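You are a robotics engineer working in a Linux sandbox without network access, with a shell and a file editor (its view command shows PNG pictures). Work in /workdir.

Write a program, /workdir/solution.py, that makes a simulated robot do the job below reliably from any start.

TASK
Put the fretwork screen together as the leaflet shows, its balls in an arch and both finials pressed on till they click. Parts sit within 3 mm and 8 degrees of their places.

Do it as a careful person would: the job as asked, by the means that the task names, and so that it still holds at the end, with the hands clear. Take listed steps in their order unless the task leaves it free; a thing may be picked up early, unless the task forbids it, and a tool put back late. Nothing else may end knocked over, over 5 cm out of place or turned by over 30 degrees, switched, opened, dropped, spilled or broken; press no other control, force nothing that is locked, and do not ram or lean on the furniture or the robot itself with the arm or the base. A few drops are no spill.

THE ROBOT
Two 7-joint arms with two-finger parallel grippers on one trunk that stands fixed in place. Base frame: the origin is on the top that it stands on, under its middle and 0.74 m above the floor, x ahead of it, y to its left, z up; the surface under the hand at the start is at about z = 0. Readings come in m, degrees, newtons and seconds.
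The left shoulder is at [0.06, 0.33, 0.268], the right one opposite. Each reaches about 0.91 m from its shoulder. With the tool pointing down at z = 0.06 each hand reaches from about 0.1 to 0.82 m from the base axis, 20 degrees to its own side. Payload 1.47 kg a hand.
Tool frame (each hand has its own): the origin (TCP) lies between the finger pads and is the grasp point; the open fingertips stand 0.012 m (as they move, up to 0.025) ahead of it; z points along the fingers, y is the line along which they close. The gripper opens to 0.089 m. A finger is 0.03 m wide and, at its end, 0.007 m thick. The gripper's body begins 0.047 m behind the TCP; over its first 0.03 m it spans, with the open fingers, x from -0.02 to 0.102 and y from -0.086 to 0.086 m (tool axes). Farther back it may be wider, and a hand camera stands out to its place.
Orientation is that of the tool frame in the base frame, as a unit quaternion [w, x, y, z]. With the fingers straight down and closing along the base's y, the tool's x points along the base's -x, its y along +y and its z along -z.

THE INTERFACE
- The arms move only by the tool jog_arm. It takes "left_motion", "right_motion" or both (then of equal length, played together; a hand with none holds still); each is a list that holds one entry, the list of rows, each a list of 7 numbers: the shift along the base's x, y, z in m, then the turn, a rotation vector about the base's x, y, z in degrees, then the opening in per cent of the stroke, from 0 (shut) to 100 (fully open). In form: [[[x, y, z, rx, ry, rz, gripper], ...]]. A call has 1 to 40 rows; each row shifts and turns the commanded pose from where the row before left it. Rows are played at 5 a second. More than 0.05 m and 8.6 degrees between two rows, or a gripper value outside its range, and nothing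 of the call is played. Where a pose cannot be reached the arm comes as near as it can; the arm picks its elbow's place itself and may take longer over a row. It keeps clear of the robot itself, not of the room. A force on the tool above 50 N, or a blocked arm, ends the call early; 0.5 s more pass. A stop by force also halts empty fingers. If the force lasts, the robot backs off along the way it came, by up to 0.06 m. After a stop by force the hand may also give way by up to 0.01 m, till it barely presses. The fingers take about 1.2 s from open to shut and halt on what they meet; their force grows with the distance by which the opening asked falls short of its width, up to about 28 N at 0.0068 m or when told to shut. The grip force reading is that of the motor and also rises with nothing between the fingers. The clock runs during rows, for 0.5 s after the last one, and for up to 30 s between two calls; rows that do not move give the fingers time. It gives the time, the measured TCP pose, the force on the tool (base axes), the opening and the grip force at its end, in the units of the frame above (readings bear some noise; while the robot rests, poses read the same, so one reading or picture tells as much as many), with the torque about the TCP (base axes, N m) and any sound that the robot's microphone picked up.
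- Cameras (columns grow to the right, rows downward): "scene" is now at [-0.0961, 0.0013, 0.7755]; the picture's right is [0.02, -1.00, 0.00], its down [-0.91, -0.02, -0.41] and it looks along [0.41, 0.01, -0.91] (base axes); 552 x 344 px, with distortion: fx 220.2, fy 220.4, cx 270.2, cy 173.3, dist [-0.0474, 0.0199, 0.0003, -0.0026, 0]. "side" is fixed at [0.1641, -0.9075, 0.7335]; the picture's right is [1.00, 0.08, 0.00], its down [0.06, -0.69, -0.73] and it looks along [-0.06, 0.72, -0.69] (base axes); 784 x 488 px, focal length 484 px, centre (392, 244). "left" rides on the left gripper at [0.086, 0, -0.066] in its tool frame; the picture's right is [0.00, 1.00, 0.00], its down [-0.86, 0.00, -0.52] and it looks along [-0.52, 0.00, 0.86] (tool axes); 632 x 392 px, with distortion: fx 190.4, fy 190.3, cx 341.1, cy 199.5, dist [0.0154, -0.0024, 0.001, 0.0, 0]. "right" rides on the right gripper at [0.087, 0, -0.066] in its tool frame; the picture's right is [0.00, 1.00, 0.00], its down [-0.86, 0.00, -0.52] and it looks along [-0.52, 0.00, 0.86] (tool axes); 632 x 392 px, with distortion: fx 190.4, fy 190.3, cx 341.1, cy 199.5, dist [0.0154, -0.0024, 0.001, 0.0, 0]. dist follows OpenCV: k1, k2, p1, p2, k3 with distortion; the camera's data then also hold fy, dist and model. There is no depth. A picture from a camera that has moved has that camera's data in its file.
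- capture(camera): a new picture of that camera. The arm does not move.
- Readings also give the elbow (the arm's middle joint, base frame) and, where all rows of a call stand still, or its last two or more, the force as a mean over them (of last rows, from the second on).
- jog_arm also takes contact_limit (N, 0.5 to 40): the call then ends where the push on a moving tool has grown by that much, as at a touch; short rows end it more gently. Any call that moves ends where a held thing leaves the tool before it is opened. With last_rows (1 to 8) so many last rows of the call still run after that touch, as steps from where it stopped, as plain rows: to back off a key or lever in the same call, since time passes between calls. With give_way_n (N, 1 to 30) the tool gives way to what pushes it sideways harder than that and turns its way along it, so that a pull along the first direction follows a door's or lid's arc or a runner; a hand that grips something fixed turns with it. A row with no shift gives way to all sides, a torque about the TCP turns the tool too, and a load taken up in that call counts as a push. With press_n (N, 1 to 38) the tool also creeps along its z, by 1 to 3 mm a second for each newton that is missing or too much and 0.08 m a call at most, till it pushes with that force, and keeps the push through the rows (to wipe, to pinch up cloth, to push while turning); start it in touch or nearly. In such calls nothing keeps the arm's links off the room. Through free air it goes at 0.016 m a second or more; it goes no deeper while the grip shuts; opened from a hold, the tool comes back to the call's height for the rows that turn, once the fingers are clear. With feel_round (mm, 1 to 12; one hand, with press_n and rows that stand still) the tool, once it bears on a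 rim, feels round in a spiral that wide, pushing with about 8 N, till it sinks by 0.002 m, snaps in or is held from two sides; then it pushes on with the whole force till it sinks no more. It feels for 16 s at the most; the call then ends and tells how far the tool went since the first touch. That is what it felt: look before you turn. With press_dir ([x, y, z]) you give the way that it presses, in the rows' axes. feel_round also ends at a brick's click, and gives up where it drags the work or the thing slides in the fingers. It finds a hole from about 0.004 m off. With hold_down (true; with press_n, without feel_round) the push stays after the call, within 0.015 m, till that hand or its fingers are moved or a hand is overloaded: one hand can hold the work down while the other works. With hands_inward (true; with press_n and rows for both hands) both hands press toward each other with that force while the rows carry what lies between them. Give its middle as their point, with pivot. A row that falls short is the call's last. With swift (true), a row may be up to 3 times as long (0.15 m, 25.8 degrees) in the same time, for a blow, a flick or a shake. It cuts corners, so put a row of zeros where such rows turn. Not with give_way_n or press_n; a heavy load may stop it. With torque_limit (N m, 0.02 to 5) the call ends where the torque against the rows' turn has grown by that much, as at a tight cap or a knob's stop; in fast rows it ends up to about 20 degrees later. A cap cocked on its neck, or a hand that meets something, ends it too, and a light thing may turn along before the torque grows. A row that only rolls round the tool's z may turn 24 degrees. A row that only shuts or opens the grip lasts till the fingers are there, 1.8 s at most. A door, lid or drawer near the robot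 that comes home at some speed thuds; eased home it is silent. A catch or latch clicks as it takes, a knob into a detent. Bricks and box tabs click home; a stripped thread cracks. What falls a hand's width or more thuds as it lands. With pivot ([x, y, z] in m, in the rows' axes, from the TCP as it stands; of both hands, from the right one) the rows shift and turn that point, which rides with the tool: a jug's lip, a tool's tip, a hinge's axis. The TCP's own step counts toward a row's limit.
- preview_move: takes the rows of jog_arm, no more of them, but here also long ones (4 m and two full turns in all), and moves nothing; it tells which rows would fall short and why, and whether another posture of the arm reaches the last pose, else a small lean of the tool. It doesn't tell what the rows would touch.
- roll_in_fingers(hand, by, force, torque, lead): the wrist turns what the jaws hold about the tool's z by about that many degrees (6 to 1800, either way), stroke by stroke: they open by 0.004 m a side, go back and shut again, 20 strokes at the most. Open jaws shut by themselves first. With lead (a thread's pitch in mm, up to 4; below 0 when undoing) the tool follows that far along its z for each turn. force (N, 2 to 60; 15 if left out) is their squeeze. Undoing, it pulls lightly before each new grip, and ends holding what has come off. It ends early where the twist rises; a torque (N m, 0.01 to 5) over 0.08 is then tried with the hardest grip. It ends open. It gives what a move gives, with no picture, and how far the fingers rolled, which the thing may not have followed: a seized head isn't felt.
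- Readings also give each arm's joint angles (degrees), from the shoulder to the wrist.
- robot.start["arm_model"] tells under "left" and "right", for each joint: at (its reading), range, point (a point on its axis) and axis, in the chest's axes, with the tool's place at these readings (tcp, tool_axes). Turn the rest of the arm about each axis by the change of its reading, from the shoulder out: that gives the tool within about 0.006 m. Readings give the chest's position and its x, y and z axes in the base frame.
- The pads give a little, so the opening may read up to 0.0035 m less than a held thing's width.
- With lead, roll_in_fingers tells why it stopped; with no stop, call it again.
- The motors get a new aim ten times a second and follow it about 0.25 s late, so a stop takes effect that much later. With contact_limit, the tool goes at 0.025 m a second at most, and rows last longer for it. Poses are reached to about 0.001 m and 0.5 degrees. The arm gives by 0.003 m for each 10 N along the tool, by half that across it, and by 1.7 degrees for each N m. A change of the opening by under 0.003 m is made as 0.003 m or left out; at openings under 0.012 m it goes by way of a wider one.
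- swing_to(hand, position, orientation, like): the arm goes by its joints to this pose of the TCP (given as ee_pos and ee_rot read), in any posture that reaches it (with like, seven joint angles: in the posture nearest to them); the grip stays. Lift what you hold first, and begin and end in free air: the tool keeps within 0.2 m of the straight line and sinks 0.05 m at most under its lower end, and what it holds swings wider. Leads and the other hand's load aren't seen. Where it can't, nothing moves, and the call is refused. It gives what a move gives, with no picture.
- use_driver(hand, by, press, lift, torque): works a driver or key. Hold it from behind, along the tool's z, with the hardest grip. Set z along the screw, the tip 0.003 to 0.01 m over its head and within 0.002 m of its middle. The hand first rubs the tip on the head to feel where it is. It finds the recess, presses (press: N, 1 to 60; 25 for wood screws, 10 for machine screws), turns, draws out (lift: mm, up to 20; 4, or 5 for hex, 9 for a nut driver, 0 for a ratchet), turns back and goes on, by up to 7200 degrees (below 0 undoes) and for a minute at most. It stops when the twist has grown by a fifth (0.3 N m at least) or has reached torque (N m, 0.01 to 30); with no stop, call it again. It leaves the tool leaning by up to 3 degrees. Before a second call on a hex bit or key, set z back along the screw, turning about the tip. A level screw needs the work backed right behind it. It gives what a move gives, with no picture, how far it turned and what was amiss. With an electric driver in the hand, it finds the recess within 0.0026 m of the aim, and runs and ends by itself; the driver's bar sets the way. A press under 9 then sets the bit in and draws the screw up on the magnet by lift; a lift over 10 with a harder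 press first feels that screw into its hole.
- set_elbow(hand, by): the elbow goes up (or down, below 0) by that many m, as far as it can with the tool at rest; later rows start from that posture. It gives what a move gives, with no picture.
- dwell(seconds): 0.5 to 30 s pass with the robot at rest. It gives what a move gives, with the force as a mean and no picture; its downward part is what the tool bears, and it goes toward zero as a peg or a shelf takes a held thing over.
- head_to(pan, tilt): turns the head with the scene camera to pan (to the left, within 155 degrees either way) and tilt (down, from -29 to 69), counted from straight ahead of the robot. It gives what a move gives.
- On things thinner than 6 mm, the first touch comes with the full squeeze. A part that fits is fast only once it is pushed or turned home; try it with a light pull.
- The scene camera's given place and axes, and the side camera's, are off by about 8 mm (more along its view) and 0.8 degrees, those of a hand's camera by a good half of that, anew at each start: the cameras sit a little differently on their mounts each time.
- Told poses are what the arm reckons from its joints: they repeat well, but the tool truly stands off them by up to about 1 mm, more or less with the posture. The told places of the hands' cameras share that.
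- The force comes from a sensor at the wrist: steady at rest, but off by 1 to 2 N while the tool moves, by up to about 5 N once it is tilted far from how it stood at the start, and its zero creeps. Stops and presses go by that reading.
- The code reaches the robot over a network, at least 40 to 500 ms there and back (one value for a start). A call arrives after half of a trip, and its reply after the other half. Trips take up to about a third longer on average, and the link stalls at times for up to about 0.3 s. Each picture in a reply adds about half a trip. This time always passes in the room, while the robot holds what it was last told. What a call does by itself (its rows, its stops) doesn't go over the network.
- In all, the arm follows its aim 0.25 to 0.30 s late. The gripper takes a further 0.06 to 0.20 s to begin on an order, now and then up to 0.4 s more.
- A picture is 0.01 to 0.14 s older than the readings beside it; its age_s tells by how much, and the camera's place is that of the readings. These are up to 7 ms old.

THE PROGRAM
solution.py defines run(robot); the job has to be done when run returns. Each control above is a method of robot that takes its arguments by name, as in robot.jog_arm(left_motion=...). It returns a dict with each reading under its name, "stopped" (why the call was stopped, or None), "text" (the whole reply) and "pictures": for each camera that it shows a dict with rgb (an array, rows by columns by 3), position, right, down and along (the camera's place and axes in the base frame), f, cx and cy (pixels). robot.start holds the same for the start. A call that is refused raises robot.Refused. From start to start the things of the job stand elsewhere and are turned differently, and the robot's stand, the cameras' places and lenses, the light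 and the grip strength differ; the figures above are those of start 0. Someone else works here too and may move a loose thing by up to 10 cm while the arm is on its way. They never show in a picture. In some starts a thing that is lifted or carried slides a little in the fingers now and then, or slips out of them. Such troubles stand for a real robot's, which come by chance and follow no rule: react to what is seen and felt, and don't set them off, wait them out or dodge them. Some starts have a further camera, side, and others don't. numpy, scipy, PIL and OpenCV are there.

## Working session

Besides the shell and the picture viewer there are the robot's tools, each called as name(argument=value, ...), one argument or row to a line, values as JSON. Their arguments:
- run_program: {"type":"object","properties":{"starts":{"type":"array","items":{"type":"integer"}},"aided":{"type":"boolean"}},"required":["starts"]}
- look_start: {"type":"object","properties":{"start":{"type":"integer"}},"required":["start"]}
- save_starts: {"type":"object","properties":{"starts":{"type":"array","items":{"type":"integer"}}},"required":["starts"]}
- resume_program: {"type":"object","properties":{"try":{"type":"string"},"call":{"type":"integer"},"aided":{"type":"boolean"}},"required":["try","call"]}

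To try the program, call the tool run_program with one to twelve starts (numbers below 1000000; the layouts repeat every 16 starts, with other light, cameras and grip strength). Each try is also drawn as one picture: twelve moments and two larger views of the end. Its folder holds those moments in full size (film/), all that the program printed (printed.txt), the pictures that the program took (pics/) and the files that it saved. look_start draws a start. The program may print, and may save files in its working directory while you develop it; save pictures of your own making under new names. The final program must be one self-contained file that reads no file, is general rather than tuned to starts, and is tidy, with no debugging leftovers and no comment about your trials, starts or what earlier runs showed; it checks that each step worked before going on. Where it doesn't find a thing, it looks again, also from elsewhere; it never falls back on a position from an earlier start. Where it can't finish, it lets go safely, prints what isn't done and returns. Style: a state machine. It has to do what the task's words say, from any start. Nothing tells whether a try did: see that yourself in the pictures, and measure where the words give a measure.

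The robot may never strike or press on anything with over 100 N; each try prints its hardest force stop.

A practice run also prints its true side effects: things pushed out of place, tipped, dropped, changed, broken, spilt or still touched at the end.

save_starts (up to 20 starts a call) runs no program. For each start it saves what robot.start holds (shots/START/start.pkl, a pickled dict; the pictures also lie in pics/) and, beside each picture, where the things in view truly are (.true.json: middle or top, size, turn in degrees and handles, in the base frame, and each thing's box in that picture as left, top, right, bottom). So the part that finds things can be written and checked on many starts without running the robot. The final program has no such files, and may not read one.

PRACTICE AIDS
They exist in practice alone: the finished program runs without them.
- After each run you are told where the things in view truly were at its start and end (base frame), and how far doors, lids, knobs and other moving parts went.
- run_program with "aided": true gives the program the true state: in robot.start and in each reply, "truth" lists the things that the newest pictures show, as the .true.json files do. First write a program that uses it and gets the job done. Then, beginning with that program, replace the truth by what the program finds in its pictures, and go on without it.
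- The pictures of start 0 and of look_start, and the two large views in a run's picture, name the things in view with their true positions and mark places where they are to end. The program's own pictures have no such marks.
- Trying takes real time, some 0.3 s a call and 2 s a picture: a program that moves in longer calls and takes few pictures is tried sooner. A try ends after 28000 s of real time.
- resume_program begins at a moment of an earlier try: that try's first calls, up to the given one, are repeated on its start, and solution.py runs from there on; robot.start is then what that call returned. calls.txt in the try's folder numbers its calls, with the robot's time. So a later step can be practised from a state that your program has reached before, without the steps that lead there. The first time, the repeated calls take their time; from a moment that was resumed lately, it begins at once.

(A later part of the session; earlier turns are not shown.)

View /workdir/tmp/o.png

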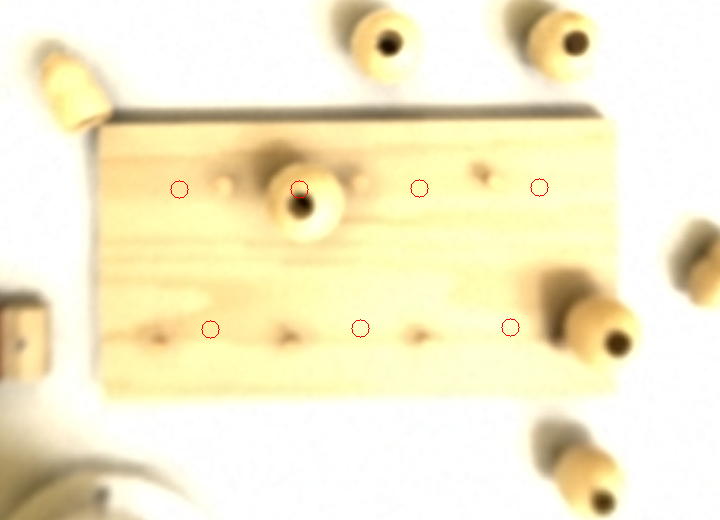

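```bash
cd /workdir; ls; wc -l src/*.py
```

```text
dev
pics
runs
shots
solution.py
src
start0
tmp
   166 src/00_head.py
   249 src/10_arm.py
   160 src/20_shapes.py
   227 src/30_vision.py
   155 src/40_find.py
   270 src/50_hand.py
   268 src/60_bench.py
   315 src/70_handling.py
   303 src/80_job.py
  2113 total
```

```bash
cd /workdir; cat src/00_head.py src/20_shapes.py
```

```text
"""Assemble the fretwork screen: spindles, posts, balls, top rail, finials.

Everything is found in pictures by fitting the parts' known shapes.  Moves are planned against a
model of the arms and of what has been seen.  The job is a state machine (class Job): each part is
found, taken, measured in the fingers, set in under force control and checked by eye.
Units are metres, degrees and newtons; poses are 4 x 4 matrices in the base frame.
"""
import collections
import copy
import functools
import itertools

import cv2
import numpy as np
from scipy.optimize import linear_sum_assignment
from scipy.sparse.csgraph import dijkstra
from scipy.spatial.transform import Rotation

X, Y, Z = np.eye(3)


class Setback(Exception):
    """A step did not work; the state machine decides what to do next."""


# ----------------------------------------------------------------------------- geometry

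def unit(v):
    v = np.asarray(v, float)
    return v / np.maximum(np.linalg.norm(v, axis=-1, keepdims=True), 1e-12)


def turn(vector):
    """Rotation matrix of a rotation vector in degrees."""
    return Rotation.from_rotvec(np.radians(vector)).as_matrix()


def turn_between(a, b):
    """Rotation vector in degrees that takes the axes of pose a to those of pose b."""
    return np.degrees(Rotation.from_matrix(b[..., :3, :3] @ np.swapaxes(a[..., :3, :3], -1, -2)).as_rotvec())


def pose(position=(0, 0, 0), rotation=np.eye(3)):
    T = np.eye(4)
    T[:3, :3], T[:3, 3] = rotation, position
    return T


def flat_pose(x, y, z, yaw):
    return pose((x, y, z), turn(Z * yaw))


def axis_pose(position, axis, across=X):
    """A pose whose z is axis and whose x is as near to across as can be."""
    z = unit(axis)
    y = np.cross(z, across)
    y = unit(y if np.linalg.norm(y) > 1e-3 else np.cross(z, Y))
    return pose(position, np.column_stack([np.cross(y, z), y, z]))


def inverse(T):
    return pose(-T[:3, :3].T @ T[:3, 3], T[:3, :3].T)


def apply(T, points):
    return np.asarray(points, float) @ T[:3, :3].T + T[:3, 3]


def shifted(T, shift):
    return pose(T[:3, 3] + shift, T[:3, :3])


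def between(a, b, share):
    return pose(a[:3, 3] + share * (b[:3, 3] - a[:3, 3]), turn(share * turn_between(a, b)) @ a[:3, :3])


def distance(a, b):
    return float(np.linalg.norm(a[:3, 3] - b[:3, 3]))


def angle(a, b):
    return float(np.degrees(np.arccos(np.clip(unit(a) @ unit(b), -1, 1))))


def yaw_of(T):
    return float(np.degrees(np.arctan2(T[1, 0], T[0, 0])))


def heading(yaw):
    yaw = np.radians(yaw)
    return np.stack([np.cos(yaw), np.sin(yaw), 0 * yaw], -1)


def tool_axes(yaw, lean=0.0):
    """Fingers down, the camera behind them as seen along yaw; lean tips them away from the camera."""
    return turn(Z * yaw) @ turn(-Y * lean) @ np.diag([-1.0, 1.0, -1.0])


def steps_between(a, b, shift, twist):
    return max(1, int(np.ceil(max(distance(a, b) / shift, np.linalg.norm(turn_between(a, b)) / twist) - 1e-6)))


def line_through(poses, shift=0.015, twist=6.0):
    """Closely spaced poses along the straight lines through the given ones."""
    line = [poses[0]]
    for a, b in zip(poses, poses[1:]):
        n = steps_between(a, b, shift, twist)
        line += [between(a, b, (i + 1) / n) for i in range(n)]
    return np.array(line)


def beads(points, radius, spacing=None):
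    """Spheres (x, y, z, r) strung along a line through the points."""
    points = np.array(points, float)
    centres = [points[0]]
        n = int(np.ceil(np.linalg.norm(b - a) / (spacing or 0.9 * radius)))
        centres += [a + (b - a) * (i + 1) / n for i in range(n)]
    return np.column_stack([centres, np.full(len(centres), radius)])


def moved_spheres(T, spheres):
    return np.column_stack([apply(T, spheres[:, :3]), spheres[:, 3]])


class Solid:
    """An obstacle: a box of the given size about a pose, grown by a radius."""

    def __init__(self, T, size=(0, 0, 0), radius=0.0):
        self.T, self.half, self.radius = T, np.asarray(size, float) / 2, radius
        span = np.abs(T[:3, :3]) @ self.half + radius
        self.low, self.high = T[:3, 3] - span, T[:3, 3] + span

    def distances(self, points):
        d = np.abs((points - self.T[:3, 3]) @ self.T[:3, :3]) - self.half
        return np.linalg.norm(np.maximum(d, 0), axis=-1) + np.minimum(d.max(-1), 0) - self.radius


def slab(low, high):
    low, high = np.array(low, float), np.array(high, float)
    return Solid(pose((low + high) / 2), high - low)


def rod(a, b, radius):
    a, b = np.array(a, float), np.array(b, float)
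    return Solid(axis_pose((a + b) / 2, b - a), (0, 0, np.linalg.norm(b - a)), radius)


FAR = 0.04      # clearances beyond this are all the same


def clearance(centres, radii, solids):
    """Least gap between each set of spheres (sets, spheres, 3) and the solids."""
    gaps = np.full(centres.shape[:2], FAR)
    low, high = centres.min(0) - radii[:, None] - FAR, centres.max(0) + radii[:, None] + FAR
    for solid in solids:
        near = np.flatnonzero(np.all((low < solid.high) & (high > solid.low), 1))
        if len(near):
            gaps[:, near] = np.minimum(gaps[:, near], solid.distances(centres[:, near]) - radii[near])
    return gaps.min(1)


def sphere_gap(a, radii_a, b, radii_b):
    """Least gap between sets of spheres a and b, set by set."""
    squares = (a * a).sum(-1)[..., :, None] + (b * b).sum(-1)[..., None, :] - 2 * a @ np.swapaxes(b, -1, -2)
    return (np.sqrt(np.maximum(squares, 0)) - radii_a[:, None] - radii_b).min((-1, -2))


# ----------------------------------------------------------------------------- what things look like

SMOOTH, SHARP, HOLE = range(3)


def ring(count):
    return heading(np.arange(count) * 360 / count)


def edge_rows(points, first, second, kind):
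    """Edge samples: a point, the normals of the two faces that meet there, the kind of edge."""
    points, first, second = np.broadcast_arrays(points, first, second)
    return np.concatenate([points, first, second, np.full(points.shape[:-1] + (1,), kind)], -1).reshape(-1, 10)


class Turned:
    """A round piece; its profile is a list of (radius, height) in mm, from the foot up."""

    def __init__(self, profile, spacing=0.003):
        self.profile = np.array(profile, float) / 1000
        corners = np.vstack([[0, self.profile[0, 1]], self.profile, [0, self.profile[-1, 1]]])
        normals = unit(np.diff(corners, axis=0)) @ [[0, -1], [1, 0]]
        spokes, before, after = (heading(np.arange(36) * 10.0 + offset) for offset in (0, -5, 5))
        rows = []
        for a, b, (out, up) in zip(corners[1:], corners[2:-1], normals[1:]):
            n = max(1, round(np.linalg.norm(b - a) / spacing))
            rows += [edge_rows(r * spokes + z * Z, out * before + up * Z, out * after + up * Z, SMOOTH)
                     for r, z in a + np.outer((np.arange(n) + 0.5) / n, b - a) if out > 0.05]
        for (r, z), a, b in zip(self.profile, normals, normals[1:]):
            if a[0] * b[1] - a[1] * b[0] > 0.01:
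                spokes = ring(round(9 * r / spacing))
                rows.append(edge_rows(r * spokes + z * Z, a[0] * spokes + a[1] * Z, b[0] * spokes + b[1] * Z,
                                      SHARP if a @ b < 0.6 else SMOOTH))
        self.edges = np.vstack(rows)

    def depth(self, points):
        r, z = self.profile.T
        side = np.interp(points[..., 2], z + 1e-9 * np.arange(len(z)), r) - np.hypot(points[..., 0], points[..., 1])
        return np.minimum(side, np.minimum(points[..., 2] - z[0], z[-1] - points[..., 2]))


class Squared:
    """A box on the shape's axis, in mm; the edges round its foot may be left out."""

    def __init__(self, length, width, low, high, spacing=0.004, foot=True):
        self.half, self.centre = np.array([length, width, high - low]) / 2000, Z * (low + high) / 2000
        rows = []
        for (a, b, along), s, t in itertools.product(((X, Y, Z), (X, Z, Y), (Y, Z, X)), (-1, 1), (-1, 1)):
            if foot or t * b[2] >= 0:
                n = max(2, round(2 * self.half @ along / spacing))
                places = s * a + t * b + np.outer((2 * np.arange(n) + 1) / n - 1, along)
                rows.append(edge_rows(self.centre + places * self.half, s * a, t * b, SHARP))
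        self.edges = np.vstack(rows)

    def depth(self, points):
        return (self.half - np.abs(points - self.centre)).min(-1)


def round_hole(x, height, radius, face=1):
    """The rim, in mm, of a hole in an upper (1) or lower (-1) face."""
    spokes = ring(20)
    return edge_rows(([x, 0, height] + radius * spokes) / 1000, face * Z, -spokes, HOLE)


def square_hole(x, height, width):
    return np.vstack([edge_rows(([x, 0, height] + width * (out / 2 + np.outer(np.linspace(-0.38, 0.38, 6), np.cross(Z, out)))) / 1000,
                                Z, -out, HOLE) for out in ring(4)])


class Shape:
    """A thing's edges and bulk in its own frame, whose origin is the middle of its foot."""

    def __init__(self, colour, pieces, holes=(), boxes=None):
        self.colour, self.pieces = colour, pieces
        edges = np.vstack([piece.edges for piece in pieces])
        buried = self.depth(edges[:, :3] + 0.0007 * unit(edges[:, 3:6] + edges[:, 6:9])) > 1e-4
        self.edges = np.vstack([edges[~buried], *holes])
        self.low, self.high = edges[:, :3].min(0), edges[:, :3].max(0)
        self.middle = (self.low + self.high) / 2
        self.boxes = boxes or [(pose(self.middle), self.high - self.low, 0)]

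    def depth(self, points):
        return np.max([piece.depth(points) for piece in self.pieces], 0)

    def centred(self, middle, axis, across=X):
        """The pose with this middle and axis."""
        return axis_pose(middle - unit(axis) * self.middle[2], axis, across)

    def solids(self, T, margin=0.0):
        return [Solid(T @ place, size, radius + margin) for place, size, radius in self.boxes]

    def spheres(self):
        """Spheres that cover the thing, for carrying it clear of others."""
        spheres = []
        for place, size, radius in self.boxes:
            cell = max(min(size), radius)
            counts = np.maximum(np.ceil(np.array(size) / cell - 0.01), 1) + (np.array(size) > 0) * (radius > 0)
            spans = np.array(size) / 2 - (0 if radius else cell / 2)
            spheres += [(*apply(place, centre), radius or 0.75 * cell)
                        for centre in itertools.product(*(np.linspace(-s, s, int(n)) for s, n in zip(spans, counts)))]
        return np.array(spheres)

    def outline(self, eye):
        """Edge points seen from eye, their outward normals across the line of sight, their kinds.

        Of the kinds, SMOOTH now stands for the silhouette and SHARP for creases within it."""
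        points, first, second, kinds = self.edges[:, :3], self.edges[:, 3:6], self.edges[:, 6:9], self.edges[:, 9]
        sight = unit(eye - points)
        a, b = (first * sight).sum(1), (second * sight).sum(1)
        crease = (kinds == SHARP) & (a > 0.15) & (b > 0.15)
        seen = np.flatnonzero(np.where(kinds == HOLE, a > 0.25, crease | (a * b < 0)))
        steps = np.array([0.002, 0.004, 0.007, 0.011, 0.016, 0.024, 0.036, 0.055, 0.08])
        behind = self.depth(points[seen] + steps[:, None, None] * sight[seen]).max(0) > 3e-4
        seen = seen[~behind | (kinds[seen] == HOLE)]
        first, second, kinds = first[seen], second[seen], kinds[seen]
        normals = unit(np.cross(np.cross(first, second), sight[seen]))
        outward = np.where(kinds[:, None] == HOLE, -second, first + second)
        normals *= np.where((normals * outward).sum(1) < 0, -1, 1)[:, None]
        return points[seen], normals, np.where(kinds == HOLE, HOLE, np.where(crease[seen], SHARP, SMOOTH))


def stick(low, high, radius):
    """A round obstacle on a shape's axis, in mm."""
    return pose(Z * (low + high) / 2000), (0, 0, (high - low) / 1000), radius / 1000


def spindle_shape(shoulder):
    """shoulder: the height of the collar that carries the ball."""
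    belly = 24 + 0.3 * (shoulder - 32)
    return Shape('red', [Turned([(4.8, 0), (6, 1.2), (6, 19), (10, 19), (10, 24), (8, 24), (9, belly), (7.6, shoulder - 8),
                                 (10, shoulder - 4.5), (10, shoulder), (6, shoulder), (6, 149), (3, 157)])],
                 boxes=[stick(26, shoulder - 6, 10.5), stick(5, 152, 6)])


TENON = 0.019
SPINDLE_HOLES = (-100, -50, 0, 50, 100)
POST_HOLES = (-155, 155)
SHOULDERS = {'low spindle': 45, 'middle spindle': 71, 'high spindle': 96}
PEGS = [(x, 35, 12) for x in (-90, -30, 30, 90)] + [(x, -35, 12) for x in (-75, 0, 75)]
LEAFLET_SLOPE = 62
SHAPES = {
    **{name: spindle_shape(shoulder) for name, shoulder in SHOULDERS.items()},
    'post': Shape('red', [Squared(16, 16, 0, 19), Squared(28, 28, 19, 144), Turned([(6, 144), (6, 168), (3, 176)])],
                  boxes=[(pose(0.0815 * Z), (0.028, 0.028, 0.125), 0), stick(8, 12, 9), stick(144, 171, 6)]),
    'ball': Shape('pale', [Turned([(17.8 * np.cos(a), 16 + 18.15 * np.sin(a)) for a in np.linspace(-1.079, 1.079, 13)])],
                  [round_hole(0, 32, 6.8), round_hole(0, 0, 6.8, -1)], [stick(16, 16, 17.5)]),
    'finial': Shape('pale', [Turned([(12.2, 0), (13, 15), (12.4, 17), (12.5, 23), (11.1, 29), (8.1, 35), (2.5, 40)])],
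                    [round_hole(0, 0, 6.5, -1)], [stick(10, 27, 13.5)]),
    'bottom rail': Shape('red', [Squared(360, 36, 0, 26, 0.008, foot=False)],
                         [round_hole(x, 24.5, 6.4) for x in SPINDLE_HOLES] + [square_hole(x, 25, 16.7) for x in POST_HOLES]),
    'top rail': Shape('red', [Squared(360, 36, 0, 18, 0.008)], [round_hole(x, 16, 6.5) for x in SPINDLE_HOLES + POST_HOLES]),
    'jig': Shape('pale', [Squared(270, 78, 0, 12, 0.02)],
                 boxes=[(pose(0.006 * Z), size, 0) for size in ((0.27, 0.078, 0.012), (0.4, 0.036, 0.012))]),
    'peg': Shape('pale', [Turned([(4, 0), (4, 10)], 0.002)], boxes=[stick(0, 7, 4)]),
    'block': Shape('pale', [Squared(240, 150, 0, 26, 0.01)]),
    'board': Shape('pale', [Squared(260, 140, 0, 12, 0.01)]),
    'leaflet': Shape('plain', [Squared(420, 297, -1, 0, 0.02, foot=False)], boxes=[(pose(-0.06 * Z), (0.42, 0.3, 0.12), 0)]),
}
```

```bash
cd /workdir; cat src/70_handling.py
```

```text
# ----------------------------------------------------------------------------- taking and setting down

# width: between the pads; height: of the pinch over the part's foot; insets: of the pinch from the
# fingertips, the best first; spin: the turns about its axis after which the part looks the same
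Pinch = collections.namedtuple('Pinch', 'width height insets spin')
PINCHES = {**dict.fromkeys(SHOULDERS, Pinch(0.012, 0.128, (0.017, 0.011, 0.005), 15)),
           'post': Pinch(0.028, 0.13, (0.018, 0.011), 90),
           'ball': Pinch(0.035, 0.016, (0.01, 0.006), 15),
           'finial': Pinch(0.026, 0.018, (0.009, 0.006), 15),
           'top rail': Pinch(0.036, 0.009, (0.006, 0.0035), 180)}

# line: the tool's poses before, at and after the act; hold: the part's pose in the tool frame
Way = collections.namedtuple('Way', 'cost line hold opening style')

# ways: to take a part; bend: of the wrist till the part is let go
Plan = collections.namedtuple('Plan', 'ways bend')

# poses: of the part, all as good; entry: as for a seat; leeway: how far above the pose it may be let go;
# push: the most force on the way in
Goal = collections.namedtuple('Goal', 'poses entry leeway push')

STANDOFF = 0.06
TIGHT = 0.0015          # the least clearance of the fingers
LET_GO = 0.014          # how far the fingers open to let go
TOUCH = 5.0             # the force that counts as a touch
NUDGE = 14.0            # the force that leads a part along a chamfer
FIRM = 45.0             # the hardest push on a finial


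def backed(T, length):
    return T @ pose(-Z * length)


def crowding(gaps):
    return 8000 * np.maximum(0.012 - gaps, 0)


def line_gaps(space, lines):
    lines = np.asarray(lines)
    return space.tool_gaps(lines.reshape(-1, 4, 4)).reshape(lines.shape[:2]).min(1)


@functools.cache
def holds(kind):
    """All ways to pinch a part across its axis: (style, the tool's pose in the part's frame)."""
    pinch = PINCHES[kind]
    return [((lean, rank), backed(pose(Z * pinch.height, tool_axes(spin, lean)), finger_reach(pinch.width) - inset))
            for lean in range(-90, 91, 15) for spin in range(0, 360, pinch.spin) for rank, inset in enumerate(pinch.insets)]


def frames(part):
    """The poses that stand for the part as it lies; a ball's bore has two ends."""
    if PINCHES[part.kind].spin > 15:
        return [part.T]
    axes = [part.T[:3, 2]] + [-part.T[:3, 2]] * (part.kind == 'ball')
    return [part.shape.centred(part.middle, axis, X if abs(axis[2]) > 0.97 else Z) for axis in axes]


def ways_to_take(hand, part, extra=()):
    """The grips that the gripper has room for, the best first; a small part is best seen along its bore."""
    width, bench = PINCHES[part.kind].width, hand.bench
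    grips = [(style, frame @ tool, inverse(tool)) for frame in frames(part) for style, tool in holds(part.kind)]
    grips = [grip for grip in grips if grip[1][2, 2] < -0.45]
    if not grips:
        return []
    lift = TENON + 0.016 if part.kind in UPRIGHTS else 0.03
    lines_in = [[backed(T, back) for back in np.linspace(0, STANDOFF, 5)] for _, T, _ in grips]
    lifts = line_gaps(hand.work_space(width, [part], extra), [[shifted(T, Z * up) for up in np.linspace(0, lift, 3)] for _, T, _ in grips])
    ways, done = [], np.zeros(len(grips), bool)
    for spare, cost in ((0.022, 0), (0.011, 50)):
        roomy = hand.work_space(width + spare, [part] + bench.of_kind('board'), extra)
        roomy.solids = roomy.solids[1:]
        costs = cost + crowding(line_gaps(roomy, lines_in))
        fits = ~done & (np.minimum(lifts, line_gaps(hand.work_space(width + spare, (), extra), lines_in)) > TIGHT)
        done |= fits & (costs < 50)
        for i in np.flatnonzero(fits):
            (lean, rank), T, hold = grips[i]
            askew = np.linalg.norm(np.cross(unit(apply(hold, part.shape.middle) - hand.mount[:3, 3]), hold[:3, 2]))
            awkward = 1.5 * angle(T[:3, 2], -Z) + (150 * askew if part.kind in SMALL_PARTS else abs(lean)) + 40 * rank + hand.grudge(T)
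            ways.append(Way(costs[i] + awkward, [lines_in[i][-1], T, shifted(T, Z * lift)], hold, width + spare, (lean, rank)))
    return sorted(ways, key=lambda way: way.cost)


def clutter(hand, part, T, hold):
    """The share of a held part that its camera sees against things of the same colour."""
    eye = (T @ hand.mount)[:3, 3]
    points = apply(T @ hold, np.outer(np.linspace(0, 1, 8), part.shape.high * Z))
    alike = [solid for thing in hand.bench.things if thing.shape.colour == part.shape.colour and thing is not part
             for solid in thing.shape.solids(thing.T, 0.004)]
    return hidden(eye, points + 0.25 * unit(points - eye), alike).mean()


def ways_to_set(hand, part, hold, goal):
    """The ways to bring a held part down to a goal and to leave it there, the best first."""
    width = PINCHES[part.kind].width
    spaces = [hand.work_space(gap, [part]) for gap in (width, width + LET_GO)]
    hover = 0.06 if part.kind in UPRIGHTS else 0.02
    heights, ways = np.arange(0, goal.entry + hover + 0.004, 0.004), []
    for T in goal.poses:
        tools = [shifted(T @ inverse(hold), Z * height) for height in heights]
        gaps = np.min([space.tool_gaps(tools) for space in spaces], 0)
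        lowest = max(np.flatnonzero(gaps < (0.004 if goal.entry else 0)), default=-1) + 1
        if lowest < len(heights) and heights[lowest] < goal.leeway - 0.004:
            away = [backed(tools[lowest], back) for back in np.linspace(0, STANDOFF, 5)]
            if spaces[1].tool_gaps(away).min() > 0:
                cost = 1500 * heights[lowest] + crowding(gaps[min(lowest + 2, len(gaps) - 1):].min()) + hand.grudge(tools[lowest])
                cost += 250 * clutter(hand, part, tools[-1], hold) if part.kind in UPRIGHTS else 0
                ways.append(Way(cost, [tools[-1], tools[lowest], away[-1]], hold, width + LET_GO, None))
    return sorted(ways, key=lambda way: way.cost)


def alike(a, b):
    return np.linalg.norm(turn_between(a.line[1], b.line[1])) < 20


def followable(hand, ways, space, count, surcharge=lambda way: 0):
    """Some good and unlike ways that the arm can follow, with the cost of its best and of what comes after."""
    tried, good, least = [], [], np.inf
    for way in ways:
        if len(tried) >= 40 or len(good) >= count or (len(good) >= count / 3 and way.cost > least):
            break
        if not any(alike(way, other) for other in tried) and np.isfinite(surcharge(way)):
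            tried.append(way)
            for strain, _ in space.postures_for(way.line, REST * hand.arm.signs)[:1]:
                good.append(way._replace(cost=way.cost + surcharge(way)))
                least = min(least, good[-1].cost + 0.5 * strain)
    return good, least


def plan(hand, part, goal=None, extra=()):
    """The grips on a part that the arm can make and with which it can then reach the goal, or None."""
    grips = ways_to_take(hand, part, extra)
    for bend in (1, -1):
        space, onward = hand.work_space(PINCHES[part.kind].width, [part], extra, bend), {}

        def cost_of_setting(way):
            if goal and way.style not in onward:
                onward[way.style] = followable(hand, ways_to_set(hand, part, way.hold, goal), space, 3)[1]
            return onward.get(way.style, 0)
        ways = followable(hand, grips, space, 12, cost_of_setting)[0]
        if ways:
            return Plan(ways, bend)
    return None


def spun(T, now, kind):
    """Of the poses that are as good as T for a part, the one nearest to its pose now."""
    if PINCHES[kind].spin <= 15:
        return axis_pose(T[:3, 3], T[:3, 2], now[:3, 0])
    return min((T @ flat_pose(0, 0, 0, yaw) for yaw in range(0, 360, PINCHES[kind].spin)),
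               key=lambda other: np.linalg.norm(turn_between(now, other)))


def sight(hand, part, views):
    """Measure a part anew just before it is gripped."""
    fit = hand.bench.fit(part, [view.rigid() for view in views], 4 if len(views) == 1 else 2)
    print(f'   sight {part.kind} q{fit.quality:.2f} n{fit.seen} moved {1000 * (apply(fit.T, part.shape.middle) - part.middle).round(4)} turned {turn_between(part.T, fit.T).round(1)}')  # DEV
    hand.body.robot.note('fit', 'sight', part.kind, fit.T)  # DEV
    if fit.quality < 0.4:
        raise Setback(f'the {part.kind} is no longer where it was')
    if part.kind == 'top rail' and len(views) == 1:     # its holes look alike, so go by its ends too
        ends = plank_poses(views, 'red', part.shape.high, 1, hand.bench.screens([part]), part.middle, 0.11)[0][1]
        print('   ends', (ends - fit.T)[:2, 3].round(3))  # DEV
        if distance(ends, fit.T) > 0.03:
            raise Setback('the top rail is no longer where it was')
    part.T = fit.T
    if part.kind in SMALL_PARTS and part.tilt < 12:
        part.T = part.shape.centred(part.middle, Z * np.sign(part.T[2, 2]), part.T[:3, 0])


def has_hold(hand, part):
    return -0.0045 < hand.gap - PINCHES[part.kind].width < 0.003


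def take(hand, part, ways, bend):
    """Grip a part and lift it."""
    hand.grip(ways[0].opening)
    way = ways[hand.go([(way.cost, way.line) for way in ways], hand.work_space(ways[0].opening, [part], bend=bend))]
    print(f'   take {part.kind} {hand.side} style {way.style} cost {way.cost:.0f} opening {way.opening:.3f} yaw {yaw_of(way.line[1]):.0f} q {hand.posture.round()}')  # DEV
    hand.attempt, hand.way_out = way.line[1], (way.line[0], way.opening)
    hand.grip(way.opening)
    part.T, tool, views = way.line[1] @ way.hold, inverse(way.hold), [hand.steady_look()]
    sight(hand, part, views)
    if hand.jog(backed(part.T @ tool, STANDOFF - 0.008), part.T @ tool, pace=0.005, settle=1, contact_limit=TOUCH):
        raise Setback(f'something is in the way of the {part.kind}')
    sight(hand, part, views + [hand.look()])
    hand.trim(part.T @ tool, 0.0008)
    hand.grip(0)
    if not has_hold(hand, part):
        raise Setback(f'the fingers closed to {hand.gap:.4f} m on the {part.kind}')
    hold, height = inverse(hand.T) @ part.T, PINCHES[part.kind].height
    axis, point = unit(hold[:3, 2] * [1, 0, 1]), apply(hold, Z * height) * [1, 0, 1]
    stop = hand.jog(shifted(hand.T, way.line[2][:3, 3] - way.line[1][:3, 3]), pace=0.005, settle=2, contact_limit=NUDGE)
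    hand.way_out = (backed(hand.T, 0.03), way.opening)
    if stop or not has_hold(hand, part):
        raise Setback(f'the {part.kind} did not come up')
    hand.part, hand.hold, hand.way_out = part, axis_pose(point - axis * height, axis, hold[:3, 0] * [1, 0, 1]), None
    hand.bench.things.remove(part)


def measure_hold(hand, view):
    """See how the part sits in the fingers; that it has slid or tipped has to show plainly to be believed."""
    part, view = hand.part, view.rigid(view.tool)
    pivot = apply(hand.hold, Z * PINCHES[part.kind].height)
    spread = (1.0, 0.7, 1.0) + {'ball': (4, 4, 4), 'finial': (3, 5, 3)}.get(part.kind, (0.4, 1.2, 0.4))
    fit = Fit(part.shape, hand.hold, [view], spread, 0.004, pivot=pivot)
    least = max(fit.quality + 0.1, 0.35)
    first = fit.quality  # DEV
    if part.kind in SMALL_PARTS:
        changes = [(length * way, 0) for length in (0.004, 0.009) for way in ring(8)[:, [0, 2, 1]]]
    else:
        changes = itertools.product(np.outer((0, 4, 8, 12, -4, -9, -15), view.tool[2, :3]) * [-0.001, 0, -0.001], (0, -6, 6, -14, 14))
    for slide, tip in changes:
        T = pose(pivot + slide, turn(Y * tip)) @ shifted(hand.hold, -pivot)
        other = Fit(part.shape, T, [view], np.multiply(spread, (2, 1, 2, 1, 2, 1)), 0.004, pivot=pivot + slide)
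        if other.quality > least:
            fit, least = other, other.quality
    print(f'   hold {part.kind} q{first:.2f} {"SLID" * bool(first != fit.quality)} q{fit.quality:.2f} n{fit.seen} gap {hand.gap:.4f} moved {1000 * (apply(fit.T, Z * PINCHES[part.kind].height) - pivot).round(4)} turned {turn_between(hand.hold, fit.T).round(1)}')  # DEV
    hand.body.robot.note('fit', 'hold', part.kind, view.tool @ fit.T, view.tool @ hand.hold)  # DEV
    if fit.quality > 0.35:
        hand.hold = fit.T


def find_bore(hand, view):
    """A ball that has met a rim may have rolled between the pads."""
    middle, axis = apply(hand.hold, hand.part.shape.middle), hand.hold[:3, 2]
    seen, plainness = hole_axis([view.rigid(view.tool)], middle, np.array([turn(Y * roll) @ axis for roll in range(-90, 90, 5)]))
    print(f'   bore {angle(seen, axis):.0f} plain {plainness:.2f}')  # DEV
    if plainness > 0.2 and angle(seen, axis) > 15:
        hand.hold = hand.part.shape.centred(middle, seen, hand.hold[:3, 0])


def line_up(hand, goal, locate):
    """Bring the held part over its goal; returns the tool's pose with the part there, and how far above it to let go."""
    part = hand.part
    space = hand.work_space(PINCHES[part.kind].width)
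    for _ in range(4):
        ways = followable(hand, ways_to_set(hand, part, hand.hold, goal), space, 9)[0]
        way = ways[hand.go([(way.cost, way.line) for way in ways], space)]
        hand.attempt, target = way.line[1], way.line[1] @ way.hold
        drop = target[2, 3] - goal.poses[0][2, 3]
        print(f'   set {part.kind} cost {way.cost:.0f} drop {drop:.3f} tool z {way.line[1][:3, 2].round(2)} x {way.line[1][:3, 0].round(2)} q {hand.posture.round()}')  # DEV
        view = hand.steady_look()
        if not has_hold(hand, part):
            break
        measure_hold(hand, view)
        target = spun(locate(view), target, part.kind) if locate else shifted(target, -Z * drop)
        tool = target @ inverse(hand.hold)
        if distance(shifted(tool, Z * drop), way.line[1]) < 0.008 and np.linalg.norm(turn_between(tool, way.line[1])) < 6:
            return tool, drop
    raise Setback(f'the {part.kind} does not stay put in the fingers')


def set_down(hand, goal, locate=None):
    """Bring the held part to a goal and leave it there; locate gives the goal's pose from a close view.

    Where the part meets a rim it is lifted and measured again, and then also tried a little to each side."""
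    part = hand.part
    for aside in (0 * X, 0 * X, *(0.003 * ring(5))):
        tool, drop = line_up(hand, goal, locate)
        tool, hand.way_out = shifted(tool, aside), (hand.T, None)
        above = shifted(tool, Z * (goal.entry + 0.006))
        hand.move(shifted(above, Z * 0.008), above, pace=0.008, settle=1)
        hand.trim(above)
        hand.jog(shifted(tool, Z * (drop if drop > 0.001 else -0.002)), pace=0.002, contact_limit=goal.push)
        print(f'   lowered: short {hand.T[2, 3] - tool[2, 3] - drop:.4f} lateral {1000 * (hand.T - tool)[:2, 3].round(4)} force {hand.reading("wrist_force")}')  # DEV
        target, view = tool @ hand.hold, hand.steady_look()
        if not has_hold(hand, part):
            raise Setback(f'the {part.kind} has left the fingers')
        measure_hold(hand, view)
        miss = (hand.T @ hand.hold - target)[:3, 3]
        print(f'   miss {1000 * miss.round(4)}')  # DEV
        if miss[2] < goal.leeway and (np.linalg.norm(miss[:2]) < 0.009 or not goal.entry):
            break
        print('   RIM')  # DEV
        if part.kind == 'ball':
            find_bore(hand, view)
        hand.draw_back()
    else:
        raise Setback(f'the {part.kind} does not go into its place')
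    opening = PINCHES[part.kind].width + LET_GO
    hand.grip(opening)
    part.T, hand.part, hand.way_out = target, None, (backed(hand.T, STANDOFF), opening)
    hand.bench.things.append(part)
    hand.draw_back()


def press_home(hand, finial):
    """Press a finial down with the tips of the shut fingers till it clicks."""
    hand.grip(0)
    reach, snaps = finger_reach(0), hand.body.snaps
    touches = [pose(apply(finial.T, finial.shape.high * Z) + Z * reach, tool_axes(yaw)) for yaw in range(0, 360, 30)]
    space = hand.work_space(0, [finial])
    lines = [[backed(T, 0.04), backed(T, -0.008)] for T in touches]
    choices = [(crowding(gap) + hand.grudge(line[1]), line) for line, gap in zip(lines, line_gaps(space, lines)) if gap > TIGHT]
    above, hand.attempt = choices[hand.go(choices, space)][1]
    fit = Fit(finial.shape, finial.T, [hand.steady_look().rigid()], (1.5, 1.5, 2, 2, 2, 1), 0.004, pivot=finial.T[:3, 3])
    print(f'   press: q{fit.quality:.2f} moved {1000 * (fit.T - finial.T)[:3, 3].round(4)}')  # DEV
    hand.body.robot.note('fit', 'press', 'finial', fit.T)  # DEV
    touch = pose(apply(fit.T if fit.quality > 0.4 else finial.T, finial.shape.high * Z) + Z * reach, above[:3, :3])
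    hand.way_out = (above, None)
    hand.move(backed(touch, 0.01), pace=0.008, settle=1)
    hand.trim(backed(touch, 0.01))
    hand.jog(backed(touch, -0.005), pace=0.0015, contact_limit=TOUCH)
    rest = hand.reading('wrist_force')[2]
    for _ in range(30):
        print(f'   pressing {hand.T[2, 3] - reach:.4f}', hand.reading('wrist_force'))  # DEV
        if (hand.body.snaps > snaps or hand.reading('wrist_force')[2] - rest > FIRM or hand.T[2, 3] < touch[2, 3] - 0.007
                or hand.play([-0.002 * np.r_[Z, 0, 0, 0]])):
            break
    hand.draw_back()
    if hand.body.snaps == snaps:
        raise Setback('the finial has not clicked')
```

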